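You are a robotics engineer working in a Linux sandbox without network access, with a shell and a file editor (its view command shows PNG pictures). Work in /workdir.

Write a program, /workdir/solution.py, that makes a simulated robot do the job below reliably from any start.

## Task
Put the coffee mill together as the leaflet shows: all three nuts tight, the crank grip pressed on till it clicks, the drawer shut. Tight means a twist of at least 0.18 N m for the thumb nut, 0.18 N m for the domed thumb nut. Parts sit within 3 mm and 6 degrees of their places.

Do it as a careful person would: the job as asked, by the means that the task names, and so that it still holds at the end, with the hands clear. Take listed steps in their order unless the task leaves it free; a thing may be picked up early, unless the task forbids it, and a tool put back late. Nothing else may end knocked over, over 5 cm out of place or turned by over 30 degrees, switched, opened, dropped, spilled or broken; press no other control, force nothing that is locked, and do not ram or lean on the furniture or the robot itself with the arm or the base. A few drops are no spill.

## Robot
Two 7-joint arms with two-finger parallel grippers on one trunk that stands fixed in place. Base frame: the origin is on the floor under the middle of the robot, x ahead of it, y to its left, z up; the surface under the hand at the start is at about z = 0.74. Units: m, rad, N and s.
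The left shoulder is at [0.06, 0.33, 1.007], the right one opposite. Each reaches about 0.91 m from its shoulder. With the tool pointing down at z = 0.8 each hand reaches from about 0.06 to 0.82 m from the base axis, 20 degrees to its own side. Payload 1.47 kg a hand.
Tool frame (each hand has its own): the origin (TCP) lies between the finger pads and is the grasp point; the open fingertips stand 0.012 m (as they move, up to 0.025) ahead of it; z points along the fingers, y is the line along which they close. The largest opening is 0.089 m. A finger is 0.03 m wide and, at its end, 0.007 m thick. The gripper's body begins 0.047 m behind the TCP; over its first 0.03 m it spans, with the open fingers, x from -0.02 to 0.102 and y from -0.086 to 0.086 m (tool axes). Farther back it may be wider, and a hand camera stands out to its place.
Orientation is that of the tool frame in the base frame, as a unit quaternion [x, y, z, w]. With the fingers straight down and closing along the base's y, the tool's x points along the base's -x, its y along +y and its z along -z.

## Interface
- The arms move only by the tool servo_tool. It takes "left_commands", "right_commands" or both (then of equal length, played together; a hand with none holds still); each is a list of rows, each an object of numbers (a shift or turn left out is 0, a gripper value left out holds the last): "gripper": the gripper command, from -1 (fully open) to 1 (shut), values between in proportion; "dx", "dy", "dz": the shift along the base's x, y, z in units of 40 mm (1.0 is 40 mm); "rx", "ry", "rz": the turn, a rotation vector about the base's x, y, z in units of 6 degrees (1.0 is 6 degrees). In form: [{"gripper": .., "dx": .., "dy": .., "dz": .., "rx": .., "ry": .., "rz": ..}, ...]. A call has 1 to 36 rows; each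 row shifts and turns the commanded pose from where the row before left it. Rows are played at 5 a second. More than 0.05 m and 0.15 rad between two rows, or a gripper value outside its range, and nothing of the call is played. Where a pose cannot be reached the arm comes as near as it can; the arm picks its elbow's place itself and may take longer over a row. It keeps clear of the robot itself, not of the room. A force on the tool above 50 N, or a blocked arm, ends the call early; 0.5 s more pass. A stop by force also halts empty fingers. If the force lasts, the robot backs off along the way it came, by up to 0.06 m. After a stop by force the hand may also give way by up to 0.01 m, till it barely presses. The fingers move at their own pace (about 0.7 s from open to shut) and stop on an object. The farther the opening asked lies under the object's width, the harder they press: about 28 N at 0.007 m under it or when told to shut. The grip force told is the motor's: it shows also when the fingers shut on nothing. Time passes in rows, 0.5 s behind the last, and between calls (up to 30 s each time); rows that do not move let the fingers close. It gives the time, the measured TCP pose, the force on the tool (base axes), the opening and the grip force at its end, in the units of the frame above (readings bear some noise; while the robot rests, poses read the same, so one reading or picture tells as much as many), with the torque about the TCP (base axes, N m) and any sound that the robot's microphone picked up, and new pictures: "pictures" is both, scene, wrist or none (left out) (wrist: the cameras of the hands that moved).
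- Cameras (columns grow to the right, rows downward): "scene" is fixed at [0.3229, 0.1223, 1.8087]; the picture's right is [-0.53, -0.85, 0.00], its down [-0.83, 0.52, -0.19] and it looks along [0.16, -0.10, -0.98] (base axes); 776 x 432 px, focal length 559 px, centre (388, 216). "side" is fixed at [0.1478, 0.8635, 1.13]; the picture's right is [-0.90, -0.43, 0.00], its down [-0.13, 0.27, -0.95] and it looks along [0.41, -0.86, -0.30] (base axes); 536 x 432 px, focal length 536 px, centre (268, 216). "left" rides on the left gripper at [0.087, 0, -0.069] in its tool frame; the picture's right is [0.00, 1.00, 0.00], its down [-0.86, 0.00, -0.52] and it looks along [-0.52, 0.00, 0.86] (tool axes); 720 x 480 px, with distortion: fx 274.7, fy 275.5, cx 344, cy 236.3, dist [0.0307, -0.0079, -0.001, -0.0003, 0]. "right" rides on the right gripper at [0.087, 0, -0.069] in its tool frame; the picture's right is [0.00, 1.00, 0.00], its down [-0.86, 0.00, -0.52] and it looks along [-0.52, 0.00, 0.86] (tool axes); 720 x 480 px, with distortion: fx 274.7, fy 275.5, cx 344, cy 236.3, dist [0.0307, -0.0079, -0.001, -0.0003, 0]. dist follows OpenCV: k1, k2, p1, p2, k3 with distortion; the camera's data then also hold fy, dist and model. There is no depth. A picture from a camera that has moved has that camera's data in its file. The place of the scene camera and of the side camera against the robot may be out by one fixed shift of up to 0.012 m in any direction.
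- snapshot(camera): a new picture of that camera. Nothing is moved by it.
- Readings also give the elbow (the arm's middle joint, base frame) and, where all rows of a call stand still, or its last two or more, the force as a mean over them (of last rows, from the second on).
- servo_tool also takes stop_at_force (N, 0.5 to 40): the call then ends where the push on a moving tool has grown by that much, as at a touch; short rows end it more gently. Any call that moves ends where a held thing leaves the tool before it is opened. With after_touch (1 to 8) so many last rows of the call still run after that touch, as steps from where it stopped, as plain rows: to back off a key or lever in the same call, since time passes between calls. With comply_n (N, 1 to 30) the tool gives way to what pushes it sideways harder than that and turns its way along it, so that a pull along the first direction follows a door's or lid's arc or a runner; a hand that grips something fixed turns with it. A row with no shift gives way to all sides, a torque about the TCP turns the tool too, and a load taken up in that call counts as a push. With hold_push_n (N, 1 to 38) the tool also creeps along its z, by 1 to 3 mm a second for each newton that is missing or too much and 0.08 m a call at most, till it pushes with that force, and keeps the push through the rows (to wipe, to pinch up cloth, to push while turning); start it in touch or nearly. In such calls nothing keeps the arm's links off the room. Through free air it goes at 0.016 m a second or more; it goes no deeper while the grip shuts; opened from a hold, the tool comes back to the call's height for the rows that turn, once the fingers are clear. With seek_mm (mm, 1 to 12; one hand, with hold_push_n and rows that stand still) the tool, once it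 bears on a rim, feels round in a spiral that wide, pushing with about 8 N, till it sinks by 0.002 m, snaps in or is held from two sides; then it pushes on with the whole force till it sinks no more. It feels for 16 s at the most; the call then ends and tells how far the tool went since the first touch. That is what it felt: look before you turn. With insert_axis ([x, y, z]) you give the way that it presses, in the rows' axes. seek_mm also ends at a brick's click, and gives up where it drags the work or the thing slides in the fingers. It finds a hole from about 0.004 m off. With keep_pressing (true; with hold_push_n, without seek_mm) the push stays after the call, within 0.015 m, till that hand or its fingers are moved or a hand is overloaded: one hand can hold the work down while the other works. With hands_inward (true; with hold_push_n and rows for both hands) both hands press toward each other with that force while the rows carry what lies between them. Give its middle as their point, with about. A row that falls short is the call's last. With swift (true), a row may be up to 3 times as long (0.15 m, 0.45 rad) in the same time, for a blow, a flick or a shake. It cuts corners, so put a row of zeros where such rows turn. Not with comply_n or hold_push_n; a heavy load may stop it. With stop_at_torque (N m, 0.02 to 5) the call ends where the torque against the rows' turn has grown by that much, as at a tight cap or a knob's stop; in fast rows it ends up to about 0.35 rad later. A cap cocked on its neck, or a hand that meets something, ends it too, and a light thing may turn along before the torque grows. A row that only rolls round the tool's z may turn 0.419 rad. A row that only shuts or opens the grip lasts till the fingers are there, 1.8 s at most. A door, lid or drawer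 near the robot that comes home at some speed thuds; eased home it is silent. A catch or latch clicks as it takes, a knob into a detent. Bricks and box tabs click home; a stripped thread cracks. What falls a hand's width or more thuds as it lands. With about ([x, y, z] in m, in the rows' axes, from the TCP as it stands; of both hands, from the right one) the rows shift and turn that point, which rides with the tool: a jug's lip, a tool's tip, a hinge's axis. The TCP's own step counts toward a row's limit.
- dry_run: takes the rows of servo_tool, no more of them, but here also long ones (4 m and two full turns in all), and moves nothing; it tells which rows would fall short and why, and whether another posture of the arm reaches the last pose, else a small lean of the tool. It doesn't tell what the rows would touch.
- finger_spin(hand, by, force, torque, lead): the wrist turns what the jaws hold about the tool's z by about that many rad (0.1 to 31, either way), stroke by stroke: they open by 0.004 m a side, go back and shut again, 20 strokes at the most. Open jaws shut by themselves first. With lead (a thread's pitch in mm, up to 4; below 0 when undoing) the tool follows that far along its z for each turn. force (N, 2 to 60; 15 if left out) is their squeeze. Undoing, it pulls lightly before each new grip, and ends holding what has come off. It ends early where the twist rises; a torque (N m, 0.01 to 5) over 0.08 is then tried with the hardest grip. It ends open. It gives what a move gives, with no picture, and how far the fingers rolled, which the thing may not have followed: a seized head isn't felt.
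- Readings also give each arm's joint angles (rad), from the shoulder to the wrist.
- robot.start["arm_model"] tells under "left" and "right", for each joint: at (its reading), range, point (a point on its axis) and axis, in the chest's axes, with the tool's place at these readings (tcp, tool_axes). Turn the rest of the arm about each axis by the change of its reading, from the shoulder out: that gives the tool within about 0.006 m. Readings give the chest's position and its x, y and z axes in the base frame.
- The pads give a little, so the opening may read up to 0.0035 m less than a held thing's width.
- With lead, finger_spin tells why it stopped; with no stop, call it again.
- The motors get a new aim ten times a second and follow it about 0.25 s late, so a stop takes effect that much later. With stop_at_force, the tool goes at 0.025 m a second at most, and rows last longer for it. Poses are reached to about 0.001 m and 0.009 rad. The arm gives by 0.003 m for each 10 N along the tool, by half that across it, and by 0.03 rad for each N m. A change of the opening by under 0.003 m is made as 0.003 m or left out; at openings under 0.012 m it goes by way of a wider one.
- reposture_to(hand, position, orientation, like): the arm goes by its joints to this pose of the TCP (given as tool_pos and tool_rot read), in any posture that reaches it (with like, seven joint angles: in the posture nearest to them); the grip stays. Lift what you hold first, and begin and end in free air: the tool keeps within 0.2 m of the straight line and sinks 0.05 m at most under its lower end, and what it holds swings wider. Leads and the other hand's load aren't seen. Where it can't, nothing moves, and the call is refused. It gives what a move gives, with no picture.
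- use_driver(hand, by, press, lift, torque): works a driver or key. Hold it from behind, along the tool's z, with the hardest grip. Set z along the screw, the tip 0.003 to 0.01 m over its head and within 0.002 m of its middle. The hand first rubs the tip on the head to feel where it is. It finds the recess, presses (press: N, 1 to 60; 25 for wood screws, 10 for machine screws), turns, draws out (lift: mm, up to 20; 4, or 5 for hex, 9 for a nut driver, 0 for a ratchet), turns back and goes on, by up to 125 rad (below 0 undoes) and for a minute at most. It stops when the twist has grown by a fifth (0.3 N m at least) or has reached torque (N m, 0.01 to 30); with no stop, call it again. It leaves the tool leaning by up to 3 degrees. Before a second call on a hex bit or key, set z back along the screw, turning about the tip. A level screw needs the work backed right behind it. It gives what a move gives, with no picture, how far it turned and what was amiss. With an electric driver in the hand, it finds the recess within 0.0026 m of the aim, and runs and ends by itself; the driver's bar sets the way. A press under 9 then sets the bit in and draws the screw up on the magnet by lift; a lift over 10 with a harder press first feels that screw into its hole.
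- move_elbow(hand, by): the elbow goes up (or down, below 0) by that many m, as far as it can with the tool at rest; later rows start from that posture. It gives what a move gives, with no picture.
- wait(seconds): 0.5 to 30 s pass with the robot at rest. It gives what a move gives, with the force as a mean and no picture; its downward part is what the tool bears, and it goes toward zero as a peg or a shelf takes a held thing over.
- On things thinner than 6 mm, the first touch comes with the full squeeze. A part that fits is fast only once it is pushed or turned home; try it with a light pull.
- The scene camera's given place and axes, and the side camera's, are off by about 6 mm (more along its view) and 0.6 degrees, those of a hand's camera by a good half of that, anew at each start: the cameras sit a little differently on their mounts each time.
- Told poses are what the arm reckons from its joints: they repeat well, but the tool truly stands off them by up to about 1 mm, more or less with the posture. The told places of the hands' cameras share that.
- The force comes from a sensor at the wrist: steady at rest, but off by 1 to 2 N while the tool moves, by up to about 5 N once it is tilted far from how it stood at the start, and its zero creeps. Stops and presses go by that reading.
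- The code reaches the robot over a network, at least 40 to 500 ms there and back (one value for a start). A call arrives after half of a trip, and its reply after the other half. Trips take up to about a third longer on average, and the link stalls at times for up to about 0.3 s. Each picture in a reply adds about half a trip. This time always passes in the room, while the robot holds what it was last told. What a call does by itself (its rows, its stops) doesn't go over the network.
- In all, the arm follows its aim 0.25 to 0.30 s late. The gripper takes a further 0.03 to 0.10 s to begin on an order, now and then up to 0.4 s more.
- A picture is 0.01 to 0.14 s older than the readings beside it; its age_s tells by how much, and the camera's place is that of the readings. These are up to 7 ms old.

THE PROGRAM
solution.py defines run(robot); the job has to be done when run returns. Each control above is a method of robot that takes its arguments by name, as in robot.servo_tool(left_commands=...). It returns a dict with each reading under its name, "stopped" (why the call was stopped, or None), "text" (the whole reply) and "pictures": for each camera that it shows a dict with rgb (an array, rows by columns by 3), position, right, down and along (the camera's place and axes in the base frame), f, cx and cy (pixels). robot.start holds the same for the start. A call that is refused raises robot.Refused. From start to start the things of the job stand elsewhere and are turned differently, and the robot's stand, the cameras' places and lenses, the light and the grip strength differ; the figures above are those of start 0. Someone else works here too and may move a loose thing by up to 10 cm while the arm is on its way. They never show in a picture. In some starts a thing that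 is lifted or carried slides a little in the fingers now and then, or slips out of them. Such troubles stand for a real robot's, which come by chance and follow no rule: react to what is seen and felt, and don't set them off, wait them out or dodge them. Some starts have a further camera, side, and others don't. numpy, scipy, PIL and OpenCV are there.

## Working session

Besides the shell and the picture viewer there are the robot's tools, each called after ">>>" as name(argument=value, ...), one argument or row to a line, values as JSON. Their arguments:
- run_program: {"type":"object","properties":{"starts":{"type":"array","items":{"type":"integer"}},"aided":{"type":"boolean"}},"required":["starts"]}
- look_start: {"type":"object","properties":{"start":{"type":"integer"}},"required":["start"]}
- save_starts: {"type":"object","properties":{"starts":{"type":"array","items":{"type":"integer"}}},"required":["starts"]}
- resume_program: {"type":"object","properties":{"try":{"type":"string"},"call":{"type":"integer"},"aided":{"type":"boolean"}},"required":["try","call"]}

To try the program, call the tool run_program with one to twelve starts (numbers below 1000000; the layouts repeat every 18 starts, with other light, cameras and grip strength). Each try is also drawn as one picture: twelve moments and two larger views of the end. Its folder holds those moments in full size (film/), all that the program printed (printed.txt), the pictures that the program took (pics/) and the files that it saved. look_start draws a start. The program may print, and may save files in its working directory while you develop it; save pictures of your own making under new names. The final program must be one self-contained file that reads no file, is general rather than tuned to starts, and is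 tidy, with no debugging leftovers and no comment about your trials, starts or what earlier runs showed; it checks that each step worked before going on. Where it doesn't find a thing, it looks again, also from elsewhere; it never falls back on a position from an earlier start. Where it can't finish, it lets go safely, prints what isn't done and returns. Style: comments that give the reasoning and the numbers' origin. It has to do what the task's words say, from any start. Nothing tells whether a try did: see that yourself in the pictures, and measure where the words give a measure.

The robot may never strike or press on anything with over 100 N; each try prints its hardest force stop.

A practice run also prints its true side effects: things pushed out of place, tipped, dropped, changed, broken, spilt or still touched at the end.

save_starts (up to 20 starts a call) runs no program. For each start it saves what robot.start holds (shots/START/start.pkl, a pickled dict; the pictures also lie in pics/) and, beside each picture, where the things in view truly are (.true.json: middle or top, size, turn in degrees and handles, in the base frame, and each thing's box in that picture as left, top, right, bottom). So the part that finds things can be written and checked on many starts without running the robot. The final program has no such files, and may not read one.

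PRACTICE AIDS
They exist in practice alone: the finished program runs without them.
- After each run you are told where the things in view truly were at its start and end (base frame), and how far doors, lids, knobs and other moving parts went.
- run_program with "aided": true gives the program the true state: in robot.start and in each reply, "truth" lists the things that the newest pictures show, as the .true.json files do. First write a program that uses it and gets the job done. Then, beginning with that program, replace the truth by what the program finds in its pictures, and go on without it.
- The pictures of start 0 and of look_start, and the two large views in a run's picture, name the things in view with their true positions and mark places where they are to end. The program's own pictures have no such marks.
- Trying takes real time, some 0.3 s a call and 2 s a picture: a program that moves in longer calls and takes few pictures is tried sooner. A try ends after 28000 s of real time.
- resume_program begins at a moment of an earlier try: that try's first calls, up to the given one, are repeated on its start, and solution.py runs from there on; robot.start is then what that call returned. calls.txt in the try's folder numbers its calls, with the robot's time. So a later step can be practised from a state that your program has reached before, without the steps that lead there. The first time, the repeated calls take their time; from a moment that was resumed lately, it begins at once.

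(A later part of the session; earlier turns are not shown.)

```bash
cd /workdir; cat src/e_arm.py src/f_plan.py
```

```text
# ---------------------------------------------------------------- the arms

class Trouble(Exception):
    """A step didn't go as it should; the message says how."""


DOWN = turn(Y, 180 * DEG)                   # the tool straight down, its camera towards the robot
SHOULDER = np.array([0.06, 0.33, 1.007])    # the left one
# From robot.start["arm_model"]: the two long links, the angle between the forearm's link and its
# axis, and where the wrist's centre lies from the TCP.
UPPER_ARM, FOREARM, KINK, WRIST_BACK, WRIST_ASIDE = 0.2977, 0.3512, 12.75 * DEG, 0.247, 0.076
ROW_UNITS = np.repeat([40 * MM, 6 * DEG], 3)


def pointing(around, tilt=0.0):
    """The tool turned about the vertical, with its camera's side raised by the tilt."""
    return turn(Z, around) @ turn(Y, tilt) @ DOWN


def swing(tool):
    """The tool's lean from straight down, as a rotation vector."""
    axis = np.cross(-Z, tool[:3, 2])
    return unit(axis) * math.atan2(norm(axis), -tool[2, 2])


def yaw(tools):
    """The tool's turn about the vertical, leaving its swing aside."""
    return np.arctan2(-tools[..., 1, 0] - tools[..., 0, 1], tools[..., 1, 1] - tools[..., 0, 0])


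class Posture:
    """How an arm stands for each of some tool poses.

    The robot picks the elbow's place itself. It lies between straight up and, with swivel, in
    one plane with the shoulder and the tool's axis, where joint 5 needn't turn.
    """

    def __init__(self, shoulder, tools, swivel=False):
        def facing(axis, way):
            return unit(axis * np.sign(dot(axis, way))[..., None] + 0.1 * way)

        x, _, z, tcp = np.moveaxis(tools[..., :3, :], -1, 0)
        self.hinge = unit(np.cross(Z, tcp - WRIST_BACK * z - shoulder))
        for _ in range(4):      # the wrist's place and its hinge depend on each other
            aside = unit(np.cross(z, self.hinge))
            self.wrist = tcp - WRIST_BACK * z - WRIST_ASIDE * aside
            span, line = norm(self.wrist - shoulder), unit(self.wrist - shoulder)
            elbow = facing(swivel * np.cross(line, z), unit(np.cross(Z, line)))
            dip = KINK + np.arccos(((span ** 2 + FOREARM ** 2 - UPPER_ARM ** 2) / (2 * span * FOREARM)).clip(-1, 1))
            self.forearm = line * np.cos(dip)[..., None] + np.cross(elbow, line) * np.sin(dip)[..., None]
            self.hinge = facing(np.cross(self.forearm, z), elbow)
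        self.slack = UPPER_ARM + FOREARM - span
        self.bearing = np.arctan2(*(tcp - shoulder)[..., 1::-1].T).T
        self.spin = wrap(yaw(tools) - self.bearing + 180 * DEG)     # 0 with the camera on the far side
        self.roll = np.arccos(dot(self.hinge, elbow).clip(-1, 1))                                    # joint 5
        self.bend = np.arctan2(dot(np.cross(self.forearm, z), self.hinge), dot(self.forearm, z))     # joint 6
        self.twist = np.arctan2(dot(np.cross(aside, x), z), dot(aside, x))                           # joint 7


class Arm:
    """One arm with its gripper and its camera, and what it read last."""

    def __init__(self, robot, name):
        self.robot, self.name, self.side = robot, name, 1 if name == "left" else -1
        self.shoulder = SHOULDER * (1, self.side, 1)
        self.home = shift(0.34, 0.44 * self.side, 1.04) @ pointing(110 * DEG * self.side)
        self.eye, self.bias, self.heard = Eye(), np.zeros(3), ""
        self.part = self.grasp = None       # what it holds, and the tool's pose in that part's frame
        self.taken = self.source = None     # that grasp as it was at first, and where the part lay
        self.read(robot.start)

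    def ask(self, control, **arguments):
        try:
            return getattr(self.robot, control)(**arguments)
        except self.robot.Refused as refusal:
            raise Trouble(f"{control} was refused: {refusal}") from refusal

    def read(self, reply):
        place, quaternion, self.force, self.torque, self.joints, self.width = (
            np.array(reply[f"{self.name}_{key}"])[()]
            for key in ("tool_pos", "tool_rot", "wrist_force", "ft_torque", "joint angles", "gripper_width"))
        self.tool = shift(place + self.bias) @ turn(Rotation.from_quat(quaternion).as_rotvec())
        self.heard += str(reply.get("heard") or "")
        if self.part:
            self.hold(self.part, self.grasp)

    def hold(self, part, grasp):
        self.part, self.grasp = part, grasp
        part.move(self.tool @ inverse(grasp))

    def look(self):
        view = View(self.ask("snapshot", camera=self.name)["pictures"][self.name], self.eye, self.width)
        # The told TCP strays from the told camera by about a millimetre; things are placed by the camera.
        stray = (view.told @ inverse(CAMERA))[:3, 3] - self.tool[:3, 3]
        self.bias, self.tool = self.bias + stray, shift(stray) @ self.tool
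        return view

    def check_hold(self):
        """Looks how the part sits in the fingers by now, and gives that picture."""
        view = self.look()
        if not self.holds(self.part.kind):
            raise Trouble(f"the {self.part.kind} has slipped out")
        self.hold(self.part, fit_held(self.part, self.taken, self.grasp, view)[1])
        return view

    def rows(self, steps, widths=None):
        """The rows for some steps of the tool, with one opening of the fingers for all or with one for each."""
        rows = [dict(zip(("dx", "dy", "dz", "rx", "ry", "rz"), (step / ROW_UNITS).tolist())) for step in steps]
        if widths is not None:
            for row, width in zip(rows, np.broadcast_to(widths, len(rows)).tolist()):
                row["gripper"] = max(1 - width / 0.0445, -1)
        return rows

    def steps(self, poses):
        return [difference(b, a) for a, b in zip([self.tool, *poses], poses)]

    def reaches(self, poses):
        """Whether the robot itself finds that the tool can go through the poses."""
        rows = self.rows(self.steps(poses[::-(len(poses) // 36 + 1)][::-1]))
        return not any("short" in key for key in self.ask("dry_run", **{f"{self.name}_commands": rows}))

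    def send(self, steps, width=None, **options):
        """Shifts and turns the tool by the steps, one a row. True if a stop that was asked for ended it."""
        rows = self.rows(steps, width)
        for first in range(0, len(rows), 36):
            reply = self.ask("servo_tool", **{f"{self.name}_commands": rows[first:first + 36]}, **options)
            self.read(reply)
            if reply["stopped"] and "asked" not in reply["stopped"] and "seek_mm" not in options:
                raise Trouble(reply["stopped"])
            if any("out of reach" in key for key in reply):
                raise Trouble(f"the {self.name} arm can't reach there")
            if reply["stopped"]:
                return True
        return False

    def play(self, poses, width=None, **options):
        return self.send(self.steps(poses), width, **options)

    def path(self, start, goal, step, unwind=False):
        """Poses on the straight way, a row apart.

        Joint 7 ends 5 degrees short of a half turn to either side; with unwind the tool turns
        the way round that keeps off that gap.
        """
        way, sway, spin = goal[:3, 3] - start[:3, 3], swing(goal) - swing(start), wrap(yaw(goal) - yaw(start))
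        if unwind:
            first, last = Posture(self.shoulder, start), Posture(self.shoulder, goal)
            spin = last.bearing - first.bearing + last.spin - first.spin
        count = int(max(norm(way) / step, (abs(spin) + norm(sway)) / 0.14)) + 1
        return [shift(start[:3, 3] + share * way) @ turn(swing(start) + share * sway) @ pointing(yaw(start) + share * spin)
                for share in np.arange(1, count + 1) / count]

    def move(self, goal, width=None, step=25 * MM, **options):
        return self.play(self.path(self.tool, goal, step), width, **options)

    def rise(self, height):
        self.move(raised(self.tool, height), step=min(height / 4, 15 * MM))

    def feel(self, goal, force=4, step=4 * MM):
        """Moves slowly till it touches something: the reading is off by up to 2 N on the way."""
        return self.move(goal, step=step, stop_at_force=force)

    def settle(self, goal):
        """The joints move in steps of about a millimetre at the tool, so this takes a few goes."""
        for _ in range(4):
            if norm(difference(goal, self.tool) * (1, 1, 0.3, 0.08, 0.08, 0.08)) < 0.6 * MM:
                return
            self.move(goal, step=10 * MM)

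    def lower(self, goal, beyond=0.0, step=5 * MM):
        """Centres the tool over the goal and feels down to it, or a bit beyond. Gives the height that is left."""
        self.settle(raised(goal, max(self.tool[2, 3] - goal[2, 3], 0)))
        self.feel(raised(goal, -beyond), step=step)
        return self.tool[2, 3] - goal[2, 3]

    def is_home(self):
        return norm(self.tool[:3, 3] - self.home[:3, 3]) < 0.02

    def unwind(self):
        """Goes home by its joints, into the posture that the plans reckon with."""
        like = [-0.37, -0.62, 0, 2.38, 0, 1.38, -1.6]       # as the joints stand there with the elbow straight up
        self.read(self.ask("reposture_to", hand=self.name, position=self.home[:3, 3].tolist(), like=like,
                           orientation=Rotation.from_matrix(self.home[:3, :3]).as_quat().tolist()))

    def grip(self, width):
        self.send([np.zeros(6)], width)

    def let_go(self, width):
        self.part = None
        self.grip(width)

    def holds(self, kind):
        """Whether the fingers stand at the part's width; the pads give by up to 3.5 mm."""
        width = HOLDS[kind][0] * MM
        return max(width - 4 * MM, 1.5 * MM) < self.width < width + 3 * MM


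# ---------------------------------------------------------------- planning
# Every part is taken and placed from straight above, so a map of heights tells what the hand would hit.

class Relief:
    """The heights of the things on the table, each widened by several margins."""

    CELL, CORNER, SIZE = 1.5 * MM, np.array([0.05, -0.75]), np.array([740, 1070])
    MARGINS = np.array([1.5, 3, 4.5, 6, 9, 21, 60]) * MM
    NEAR, WIDE, ARM = 4, 5, 6       # the margins for hovering, for travelling and for the forearm

    def __init__(self, clouds):
        heights = np.full(self.SIZE, TABLE, np.float32)
        for points in clouds:
            np.maximum.at(heights, self.index(points), points[:, 2].astype(np.float32))
        self.layers = np.dstack([
            cv2.dilate(heights, cv2.getStructuringElement(cv2.MORPH_ELLIPSE if size < 20 else cv2.MORPH_RECT, (size, size)))
            for size in 2 * np.rint(self.MARGINS / self.CELL).astype(int) + 1])

    def index(self, points):
        cells = ((points[..., :2] - self.CORNER) / self.CELL + 0.5).astype(int).clip(0, self.SIZE - 1)
        return cells[..., 0], cells[..., 1]

    def heights(self, points, layer=0):
        return self.layers[(*self.index(points), layer)]

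    def gap(self, points, layer):
        """How far the lowest of each set of points is above a layer."""
        return (points[..., 2] - self.heights(points, layer)).min(-1)

    def clearance(self, points):
        """How far each set of points keeps from everything; heights are known twice as well as places."""
        gaps = (points[..., 2:] - self.layers[self.index(points)]).min(-2)
        return np.minimum(self.MARGINS, 2 * gaps).max(-1)


def spread_over(corners, pitch):
    """Points on the faces of a block with those eight corners."""
    block = np.reshape(corners, (2, 2, 2, 3))
    counts = [int(norm(np.diff(block, axis=axis)).max() / pitch) + 2 for axis in range(3)]
    shares = grid(*(np.linspace(0, 1, count) for count in counts)).reshape(-1, 3)
    shares = shares[((shares == 0) | (shares == 1)).any(1)]
    return np.einsum("ni,nj,nk,ijkc->nc", *(np.c_[1 - share, share] for share in shares.T), block)


@functools.cache
def hand_points(opening, width):
    """The hand's surface in the tool frame, at an opening, with the tips as far ahead as at the width."""
    ahead = (finger_reach(width) - finger_reach(opening)) * Z
    pieces = finger_corners(opening)
    tips = [spread_over(piece[:8] + ahead, 5 * MM) for piece in pieces[:2]]
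    links = [spread_over(corners, 8 * MM) for piece in pieces for corners in (piece[:8], piece[4:])]
    palm, bracket, camera = (spread_over(grid(*spans), 9 * MM) for spans in (
        ((-0.02, 0.032), (-0.055, 0.055), (-0.047, -0.08)), ((0.04, 0.058), (-0.024, 0.024), (-0.06, -0.07)),
        ((0.066, 0.106), (-0.024, 0.024), (-0.056, -0.11))))
    angles, backs = grid(np.arange(0, 360, 15) * DEG, np.arange(0.08, 0.19, 0.015)).reshape(-1, 2).T
    flange = np.c_[0.046 * np.cos(angles), 0.046 * np.sin(angles), -backs]
    points = np.vstack([*tips, *links, palm, bracket, camera, flange])
    return points[np.argsort(-points[:, 2])].astype(np.float32)


def placed(poses, points):
    """The points carried by each of many poses."""
    return points @ np.swapaxes(poses[..., :3, :3], -1, -2) + poses[..., None, :3, 3]


def forearm_gap(arm, tools, relief):
    """How far the wrist and the forearm stay above the things.

    They are 0.055 m in radius, and the forearm's last part bulges 0.06 m along the wrist's hinge.
    """
    spine = [tools[..., :3, 3] - 0.22 * tools[..., :3, 2]]
    for swivel in (False, True):
        stand = Posture(arm.shoulder, tools, swivel)
        spine += [stand.wrist - back * stand.forearm + bulge * stand.hinge
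                  for back, bulge in ((0, 0), (0.06, 0), (0.12, 0), (0.18, 0), (0.24, 0), (0, 0.06), (0.07, 0.06))]
    return relief.gap(np.stack(spine, -2), relief.ARM) - 0.055


def strain(arm, tools, spare=0.0):
    """How awkward each tool pose is for the arm: about 1 if easy, endless if out of its range."""
    stand = Posture(arm.shoulder, tools)
    slack = np.minimum(stand.slack, Posture(arm.shoulder, raised(tools, 0.08)).slack)
    twist, tilt = np.maximum(np.abs(stand.twist), np.abs(stand.spin)) + spare, np.arccos(-tools[..., 2, 2].clip(-1, 1))
    cost = (0.02 / slack.clip(1e-4)) ** 2 + (twist / (150 * DEG)) ** 8 + (tilt / (40 * DEG)) ** 2 \
        + (stand.roll / (60 * DEG)) ** 2
    # Bent by over 120 degrees the camera comes near the forearm; joint 6 ends at -95 degrees.
    able = (slack > 0.008) & (twist < 162 * DEG) & (tilt < 85 * DEG) & (np.abs(stand.bend - 20 * DEG) < 100 * DEG)
    return np.where(able, cost, np.inf)


def crowding(clearance):
    """The cost of a tight spot. Places are good to about a millimetre."""
    return np.where(clearance > 2 * MM, (6 * MM / clearance.clip(MM)) ** 2, np.inf)


def hand_clearance(arm, tools, relief, opening, width):
    """The clearance of the hand at each tool pose. The tips come first, as they rule most poses out."""
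    points = hand_points(opening, width)
    clearance = np.where(forearm_gap(arm, tools, relief) > 5 * MM, relief.clearance(placed(tools, points[:60])), 0)
    hopeful = np.flatnonzero(clearance > 2 * MM)
    for some in np.array_split(hopeful, len(hopeful) // 100 + 1):
        clearance[some] = relief.clearance(placed(tools[some].astype(np.float32), points))
    return clearance


# Where the pads take each kind: its width there and places of (x, y, z, headings of the closing line).
# The body is held between its bore and a side, the drawer by a wall; lengths in mm.
ROUND = range(0, 360, 30)
HOLDS = {
    "spindle": (9.2, [(0, 0, 75, [0]), (0, 0, 55, [0])]), "ring": (49.6, [(0, 0, 17, [0])]),
    "nut": (25, [(0, 0, 10, [0]), (0, 0, 7, [0])]), "washer": (38, [(0, 0, 4.5, [0]), (0, 0, 6, [0])]),
    "bush": (17.6, [(0, 0, 6, [0])]), "dome": (24.8, [(0, 0, 10, [0])]), "grip": (30, [(0, 0, 21, [0])]),
    "hopper": (21.6, [(0, 0, 43, [0, 180])]), "crank": (21.6, [(0, 0, 11, ROUND)]),
    "body": (47, [place for off in (-44.7, 44.7) for place in ((off, 0, 82, [90, 270]), (0, off, 82, [0, 180]))]),
    "drawer": (3.2, [(side * 42, y, 31, [90, 270]) for side in (-1, 1) for y in (-25, 10)] + [(0, 63.8, 31, [0, 180])]),
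}
PLAY = (3.5 * MM, 7 * MM)       # how far each finger may stand off the part before and after it is held


class Grasps:
    """Ways to hold a part: tool poses in its frame, their costs, and how far the open hand keeps from it."""

    def __init__(self, part, only=None):
        width, places = HOLDS[part.kind]
        self.width = width * MM
        self.openings = np.array([round(max(self.width + 2 * play, 0.013), 4) for play in PLAY])
        # The part lies so far in from the fingertips and so far off the pads' middle.
        ways = [(x, y, z, around, tilt, depth, off) for x, y, z, arounds in places for around in arounds
                for tilt in (range(-165, 181, 15) if part.shape.turned else range(-45, 46, 15))
                for depth in (2.5, 4.5, 7, 10, 14) for off in ((0,) if tilt % 180 == 0 else (-8, 0, 8))]
        self.frames = np.array([shift(x * MM, y * MM, z * MM) @ pointing(around * DEG, tilt * DEG)
                                @ shift(off * MM, 0, depth * MM - finger_reach(self.width))
                                for x, y, z, around, tilt, depth, off in ways] if only is None else [only])
        _, _, height, _, tilt, depth, off = np.array(ways).T
        self.costs = (np.minimum(np.abs(tilt), 90) / 45) ** 2 + (4 / depth) ** 2 + (off / 10) ** 2 \
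            + 2 * (height != height[0])         # the first place is the best
        self.own = np.array([part.shape.distance(placed(self.frames, hand_points(opening, self.width))).min(-1)
                             for opening in self.openings])
        if only is not None:
            self.costs, self.own = np.zeros(1), self.own.clip(3 * MM)


def alike(part, pose):
    """The poses that the part can't be told from; a round part starts with its y level."""
    if part.shape.turned:
        pose = pose @ turn(Z, math.atan2(pose[2, 1], pose[2, 0]))
        poses = [pose @ around for around in headings(15)]
        return poses + [pose @ part.shape.flip for pose in poses if part.kind in ("bush", "washer")]
    return [pose, pose @ turn(Z, 180 * DEG)] if part.kind == "hopper" else [pose]


class Holds:
    """For each arm and each grasp, the best way to have a part at one of some poses, and its cost."""

    def __init__(self, arms, grasps, poses, relief, spare=0.0):
        self.poses, self.openings = poses, grasps.openings
        tools = np.array(poses) @ grasps.frames[:, None]
        self.table = np.full((len(arms), *tools.shape[:2], len(PLAY)), np.inf)
        # A closing line that is far from level would put one finger under the part.
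        sound = (np.abs(tools[..., 2, 1]) < 0.45) & (tools[..., 2, 2] < 0) & (grasps.own.max(0) > 2 * MM)[:, None]
        for arm, costs in zip(arms, self.table):
            strains = np.full(sound.shape, np.inf)
            strains[sound] = strain(arm, tools[sound], spare)
            chosen = np.nonzero(strains < np.inf)
            for k, opening in enumerate(grasps.openings):
                clearance = hand_clearance(arm, tools[chosen], relief, opening, grasps.width)
                costs[(*chosen, k)] = strains[chosen] + crowding(clearance) + 0.3 * crowding(grasps.own[k, chosen[0]])
        self.costs = self.table.min((2, 3))

    def way(self, choice):
        """The part's pose and the hand's opening for a choice of (arm, grasp)."""
        pose, opening = cheapest(self.table[choice])
        return self.poses[pose], self.openings[opening]


def cheapest(costs):
    return np.unravel_index(costs.argmin(), costs.shape)
```

```bash
cd /workdir; cat src/d_find.py
```

```text
# ---------------------------------------------------------------- finding things

def agreement(thing, views, others, blur, offsets):
    """How the thing agrees with the views at each of some shifts of it.

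    Gives the summed agreement of the edge directions (-1 to 1 each, 0 by chance), their number,
    and a factor for the colours that goes down to a fifth where they are all wrong.
    """
    def looked_up(view, image, points):
        seen = carry(inverse(view.pose), points).T.astype(np.float32)[:, :, None] \
            + (offsets @ view.pose[:3, :3]).T.astype(np.float32)[:, None]
        depth = seen[2].clip(0.01)
        columns, rows = (seen[k] / depth * float(view.focal[k]) + float(view.centre[k]) for k in (0, 1))
        return cv2.remap(image, columns, rows, cv2.INTER_LINEAR, borderMode=cv2.BORDER_REPLICATE)

    edges, colours, edge_count, colour_count = np.zeros(len(offsets)), np.zeros(len(offsets)), 0, 0
    others = (*others, *thing.parts)
    for view, part in itertools.product(views, thing.parts):
        pixels = round(blur * view.scale(thing.middle)) or 0.7
        points, normals = visible_edges(view, part, others, max(2.5, 2 * pixels))
        if len(points) < 5:
            continue
        edges += np.einsum("npk,nk->p", looked_up(view, view.field(pixels), points), doubled(normals))
        edge_count += len(points)
        points, materials = visible_skin(view, part, others)
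        for material in set(materials):
            colours += looked_up(view, view.likeness(material), points[materials == material]).sum(0)
        colour_count += len(points)
    return edges, edge_count, 0.2 + 0.8 * colours / (colour_count + 1)


def match(thing, views, others):
    """How sure it is that the thing is there: over 0.3 as a rule if it is, under 0.25 if not."""
    edges, count, colour = agreement(thing, views, others, 0, np.zeros((1, 3)))
    return edges[0] / (count + 25) * colour[0]      # the 25 keeps a few lucky points from counting


def steadiness(thing, others):
    """1 for a thing that rests, down to a half for one that would float, sink in or topple."""
    points = thing.skin
    gaps = np.min([points[:, 2] - TABLE] + [other.distance(points) + (other.distance(points) > 5 * MM)
                                           for other in others], 0)
    gap = np.percentile(gaps, 0.3)
    touching = points[gaps < max(gap, 0) + 1.5 * MM, :2] / MM
    overhang = -cv2.pointPolygonTest(cv2.convexHull(touching.astype(np.float32)), tuple(points[:, :2].mean(0) / MM), True)
    return 0.5 + 0.5 / (1 + (gap / (3 * MM)) ** 2 + (max(overhang, 0) / 5) ** 2)


def headings(step):
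    return [turn(Z, angle * DEG) for angle in np.arange(0, 360, step)]


def postures(kind):
    """The ways in which a thing may rest: flat, propped on an edge, on its side or upside down."""
    def leaning(angle, step):
        return [around @ turn(Y, angle * DEG) for around in headings(step)]

    if kind == "spindle":       # lying, it rests on its cone and its tip
        return [np.eye(4)] + leaning(93, 6) + leaning(98, 6)
    if kind in ("ring", "washer", "bush"):
        return [np.eye(4)] + leaning(20, 60) + leaning(50, 40) + leaning(90, 20)[:9]
    if kind in ("nut", "dome", "grip"):
        return leaning(0, 360) + leaning(25, 60) + leaning(55, 36) + leaning(90, 22.5) + leaning(130, 45) \
            + leaning(180, 360)
    if kind == "crank":
        slants = [np.eye(4)] + [turn(axis, side * DEG) for axis in (25 * X, 9 * Y) for side in (-1, 1)]
        return [around @ slant for around in headings(6) for slant in slants]
    if kind == "leaflet":       # it faces the robot
        return [turn(Z, angle * DEG) for angle in range(-130, -49, 4)]
    return headings(6)[:30 if kind in ("hopper", "small board") else 60]


# For each kind a patch that tells it: material, middle and radius (mm). But for the boards and
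# the leaflet the patch has a roundish outline from whichever side it is seen.
MARKS = {
    "body": ("walnut", (0, 0, 86), 26), "hopper": ("red", (0, 0, 48), 39), "drawer": ("beech", (0, 10, 36), 46),
    "spindle": ("steel", (0, 0, 13), 15), "crank": ("steel", (0, 0, 14), 11), "ring": ("ceramic", (0, 0, 18), 23),
    "washer": ("black", (0, 0, 5), 19), "grip": ("beech", (0, 0, 20), 15), "dome": ("steel", (0, 0, 12), 12),
    "nut": ("brass", (0, 0, 11), 12.5), "bush": ("white", (0, 0, 7), 9),
    "big board": ("grey", (0, 0, 8), 130), "small board": ("grey", (0, 0, 8), 95),
    "leaflet": ("paper", (0, 170, 70), 130),
}
MAP_CELL = 3 * MM
MAP = grid(np.arange(0.22, 1.05, MAP_CELL), np.arange(-0.65, 0.8, MAP_CELL), [TABLE])[:, :, 0]


def from_above(view, height, hiding):
    """The pixels of the map's places at a height, and which of them the view shows past the hiding things."""
    hidden = np.zeros(view.outside.shape, np.uint8)
    for thing in hiding:
        skin = thing.skin
        if skin[:, 2].max() > TABLE + height - 4 * MM:
            cv2.fillConvexPoly(hidden, cv2.convexHull(view.project(skin).astype(np.int32)), 1)
    pixels = view.project(MAP + height * Z)
    return pixels, view.shows(MAP + height * Z) & (sample(hidden, pixels) == 0)


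def roundness(view, points, radius):
    """How well the edges round each point run in a ring of that radius."""
    sizes = radius * view.focal[0] / carry(inverse(view.pose), points)[:, 2].clip(0.08, 0.8)
    steps = np.rint(np.log(sizes) / math.log(1.25)).astype(int)
    result = np.zeros(len(points))
    for step in np.unique(steps):
        result[steps == step] = sample(view.rings(1.25 ** step), view.project(points[steps == step]))
    return result


def likely_places(kind, views, known, region):
    """The places in a region of the map where the views show the kind's patch, likeliest first."""
    material, mark, radius = MARKS[kind]
    hiding = [thing for thing in known if "board" not in thing.kind or "board" in kind]
    heights = (mark[2] + np.array([0, 8, 16] if radius < 50 else [0])) * MM     # also on a board, or on a part there
    colour, ring, seen = np.zeros((3, len(heights), *MAP.shape[:2]))
    for view, (k, height) in itertools.product(views, enumerate(heights)):
        pixels, shown = from_above(view, height, hiding)
        colour[k] += sample(view.likeness(material), pixels) * shown
        ring[k, shown] += roundness(view, MAP[shown] + height * Z, radius * MM) if radius < 50 else 1
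        seen[k] += shown
    blur = 0.6 * radius * MM / MAP_CELL
    heat = (ndimage.gaussian_filter(region * colour / (seen + 1), (0, blur, blur)) * ring / (seen + 1)).max(0)
    peaks = np.argwhere((heat == ndimage.maximum_filter(heat, int(radius / 2.5) + 3)) & (heat > 0.1 * heat.max()))
    return MAP[tuple(peaks[np.argsort(-heat[tuple(peaks.T)])].T)]


def wood_colour(views):
    """The colour of the table: it is what most of the yellower pixels on the map show."""
    points = MAP[::2, ::2].reshape(-1, 3)
    colours = np.vstack([sample(view.light, view.project(points[view.shows(points)])) for view in views]) + 1e-3
    yellow = np.log(colours[:, 1] / colours[:, 2])
    return np.median(colours[yellow > np.percentile(yellow, (10, 90)).mean()], 0)


def table_maps(views):
    """Which places of the map show bare wood, and which lie on the table at all."""
    wood, seen = np.zeros((2, *MAP.shape[:2]))
    for view in views:
        pixels, shown = from_above(view, 0, [])
        wood += sample(view.likeness("wood"), pixels) * shown
        seen += shown
    bare = ndimage.binary_opening(ndimage.median_filter(wood / (seen + 0.3), 5) > 0.35, iterations=4)
    patches, _ = ndimage.label(bare)
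    large = bare & (np.bincount(patches.ravel())[patches] > 1000)
    if not large.any():
        raise Trouble("the table doesn't show")
    top = cv2.fillConvexPoly(np.zeros(bare.shape, np.uint8), cv2.convexHull(np.argwhere(large.T).astype(np.int32)), 1)
    return bare, top > 0


def overlaps(thing, others):
    """Whether the thing and another one would share room, even if a fit is 2.5 mm off in height."""
    def sunk(one, into):
        inner = carry(one.pose, one.shape.skin[:500] - 2 * MM * one.shape.skin_out[:500])
        return all((into.distance(inner + error * MM * Z) < -1 * MM).mean() > 0.06 for error in (-2.5, 2.5))

    return any(sunk(thing, other) or sunk(other, thing) for other in others)


def twins(thing):
    """The thing's pose, and the one that is most easily taken for it."""
    if thing.kind in ("spindle", "nut", "dome", "grip"):
        return [thing.pose, thing.pose @ thing.shape.flip]
    return [thing.pose, thing.pose @ shift(THROW * MM, 0, 0) @ turn(Z, 180 * DEG)][:2 if thing.kind == "crank" else 1]


def footing(thing):
    """The place under the thing's patch, low enough that the thing is still tried at its own height."""
    mark = carry(thing.pose, np.array(MARKS[thing.kind][1]) * MM)
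    return np.r_[mark[:2], max(TABLE, thing.skin[:, 2].min() - 8 * MM)]


def shifts(reach, step, levels=(0,)):
    span = np.arange(-reach, reach + 1, step)
    return grid(span, span, levels).reshape(-1, 3) * MM


def rested(thing):
    """The thing's pose without the small errors that resting on the table or on a board rules out."""
    pose, slant = thing.pose, np.cross(thing.pose[:3, 2], Z) * np.sign(thing.pose[2, 2])
    if norm(slant) * thing.shape.radius < 1.5 * MM and abs(pose[2, 2]) > 0.5:
        pose = shift(thing.middle) @ turn(slant) @ shift(-thing.middle) @ pose
    lift = min(TABLE + np.array([0, BOARD * MM]) - thing.at(pose).skin[:, 2].min(), key=abs)
    return raised(pose, lift * (abs(lift) < 3 * MM))


def best_shift(thing, views, known, blur, offsets):
    """The thing at the one of the shifts that agrees best with the views, after its score."""
    edges, count, colour = agreement(thing, views, known, blur, offsets)
    scores = (edges - 0.04 * count) * colour
    return scores.max(), thing.at(shift(offsets[scores.argmax()]) @ thing.pose)


def best_first(pairs):
    return sorted(pairs, key=lambda pair: -pair[0])


def search(thing, place, views, known, tries=4, hunches=()):
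    """How well the thing matches in its best pose near a place that it may rest on, and the thing there."""
    _, mark, radius = MARKS[thing.kind]
    # reach and step of the shifts (mm), heights that it may rest on, blur to bridge the steps
    reach, step, levels, blur = (150, 10, [0], 6) if radius > 50 else (28, 4, [0, 8], 2.2) if radius > 25 \
        else (9, 3, [0, 4, 8, 15], 1.3)
    offsets = shifts(reach, step, levels)
    shown = [view.shows(place + mark[2] * MM * Z + offsets).mean() for view in views]
    ranks = np.argsort([-share / norm(view.pose[:3, 3] - place) for share, view in zip(shown, views)])
    views = [views[k] for k in ranks[:8 if radius > 50 else 5] if shown[k] > 0.1]
    if not views:
        return 0, thing
    known = [other for other in known if norm(other.middle - place) < other.shape.radius + 0.15 + reach * MM]
    guesses = []
    for posture in postures(thing.kind):
        centre, lowest = carry(posture, np.array(mark) * MM), carry(posture, thing.shape.skin)[:, 2].min()
        pose = shift(place - (centre[0], centre[1], lowest)) @ posture
        guesses.append(best_shift(thing.at(pose), views[:6 if radius > 50 else 4], known, blur, offsets))
    # A leaning part shows more edges and tends to score higher, so the standing one is always tried too.
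    guesses, fitted = guesses[:1] + best_first(guesses[1:])[:tries], []
    for level in [guess for _, guess in guesses] + [thing.at(pose) for pose in hunches]:
        fitted.append((fit([level], views, known, (2 * blur, blur, 0.7), doubt((step, step, 1), (0.3, 0.3, 15))), level))
        if radius < 50 and thing.kind != "body":
            free = thing.at(level.pose)
            fitted.append((0.93 * fit([free], views, known, (1.5, 0.7), doubt(5, 15)), free))
    fitted = best_first((max(evidence, 1) * steadiness(guess, known), guess) for evidence, guess in fitted
                        if not overlaps(guess, known))
    return (match(fitted[0][1], views, known), fitted[0][1]) if fitted else (0, thing)


# Matches: no need to go on, enough from close by, enough for want of better, and a sign that it is still there.
SURE, LIKELY, WEAK, FAINT = 0.5, 0.27, 0.2, 0.14


def seek(thing, views, known, region, most=30):
    """The thing at its likeliest places in a region of the map, each after its match, best first."""
    found = [(0, thing)]
    for place in likely_places(thing.kind, views, known, region)[:most if MARKS[thing.kind][2] < 25 else 3]:
        found = best_first(found + [search(thing, place, views, known)])
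        if found[0][0] > (SURE if len(found) < 8 else LIKELY):
            break
    return found


LEVEL = doubt((5, 5, 0.2), (0.05, 0.05, 4))     # what is known beforehand of a thing that stands on the table


def trace(thing, views, known):
    """Like search, for a thing that stands level and has at most been pushed by 0.12 m and turned a little."""
    guesses = [best_shift(thing.at(thing.pose @ turn(Z, angle * DEG)), views, known, 4, shifts(120, 6))
               for angle in range(-40, 41, 5)]
    fitted = best_first((fit([guess], views, known, (6, 3, 1), LEVEL), guess) for _, guess in best_first(guesses)[:4])
    return match(fitted[0][1], views, known), fitted[0][1]


def openness(body, views, known):
    """How much the body's front looks like the drawer's slot: it has edges, and is darker than the wall beside it."""
    edges, count, _ = agreement(body, views, known, 0, np.zeros((1, 3)))
    slot, wall = (carry(body.pose, grid(xs, [-62.5], range(16, 50, 3)).reshape(-1, 3) * MM)
                  for xs in (range(-38, 39, 4), (-58, -54, -50, 50, 54, 58)))
    front = max(views, key=lambda view: -unit(carry(inverse(body.pose), view.pose[:3, 3]))[1])
    slot, wall = (np.median(sample(front.light, front.project(points)).sum(-1)) + 1e-3 for points in (slot, wall))
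    return math.log(wall / slot) + 0.04 * (edges[0] - 0.15 * count)


def fit_held(part, taken, last, view):
    """How a held part sits in the fingers, from a picture of their own camera: its match, and the grasp.

    One picture tells little about distance, so the grasp as it was taken counts most, then the
    one seen last, then those into which the part may have slid since.
    """
    views, pads = [view.from_tool()], (finger_reach(view.width) - 6 * MM) * Z
    # The pads centre the part and square it up; it can only slide between them, and swing about their line.
    lever = np.eye(6)
    lever[:3, 3:] = np.cross(pads - inverse(last)[:3, 3], np.eye(3))
    prior = lever.T @ doubt((1, 0.7, 1), (1, 2.5, 2.5)) @ lever
    down = unit(-view.told[2, :3] @ inverse(CAMERA)[:3, :3] * (1, 0, 1))
    pad = pads + grid(range(-12, 13, 3), [view.width / 2 / MM], range(-15, 6, 2)).reshape(-1, 3) * MM
    slides, slid = np.arange(-4, 42)[:, None] * MM * down, []
    for angle in (0, 8, -8, 16, -16, 25, -25, 35, -35):
        swung = shift(pads) @ turn(Y, angle * DEG) @ shift(-pads)
        guess, offsets = part.at(swung @ inverse(taken)), np.vstack([slides, slides @ swung[:3, :3].T])
        gaps = guess.distance(pad - offsets[:, None]).min(1)
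        slid.append(best_shift(guess, views, (), 1, offsets[gaps < gaps.min() + 1.5 * MM]))     # still on the pad
    starts = [(1, inverse(taken)), (0.85, inverse(last)), (0.8, slid[0][1].pose)] \
        + [(0.4, guess.pose) for _, guess in best_first(slid[1:])[:2]]
    fitted = []
    for weight, start in starts:
        guess = part.at(start)
        evidence = max(fit([guess], views, (), (2.5, 1.2, 0.7), prior), 1)
        moved = norm(guess.skin - part.at(start).skin).mean()
        fitted.append((weight * evidence / (1 + (moved / (3 * MM)) ** 2), guess))
    best = best_first(fitted)[0][1]
    return match(best, views, ()), inverse(best.pose)
```

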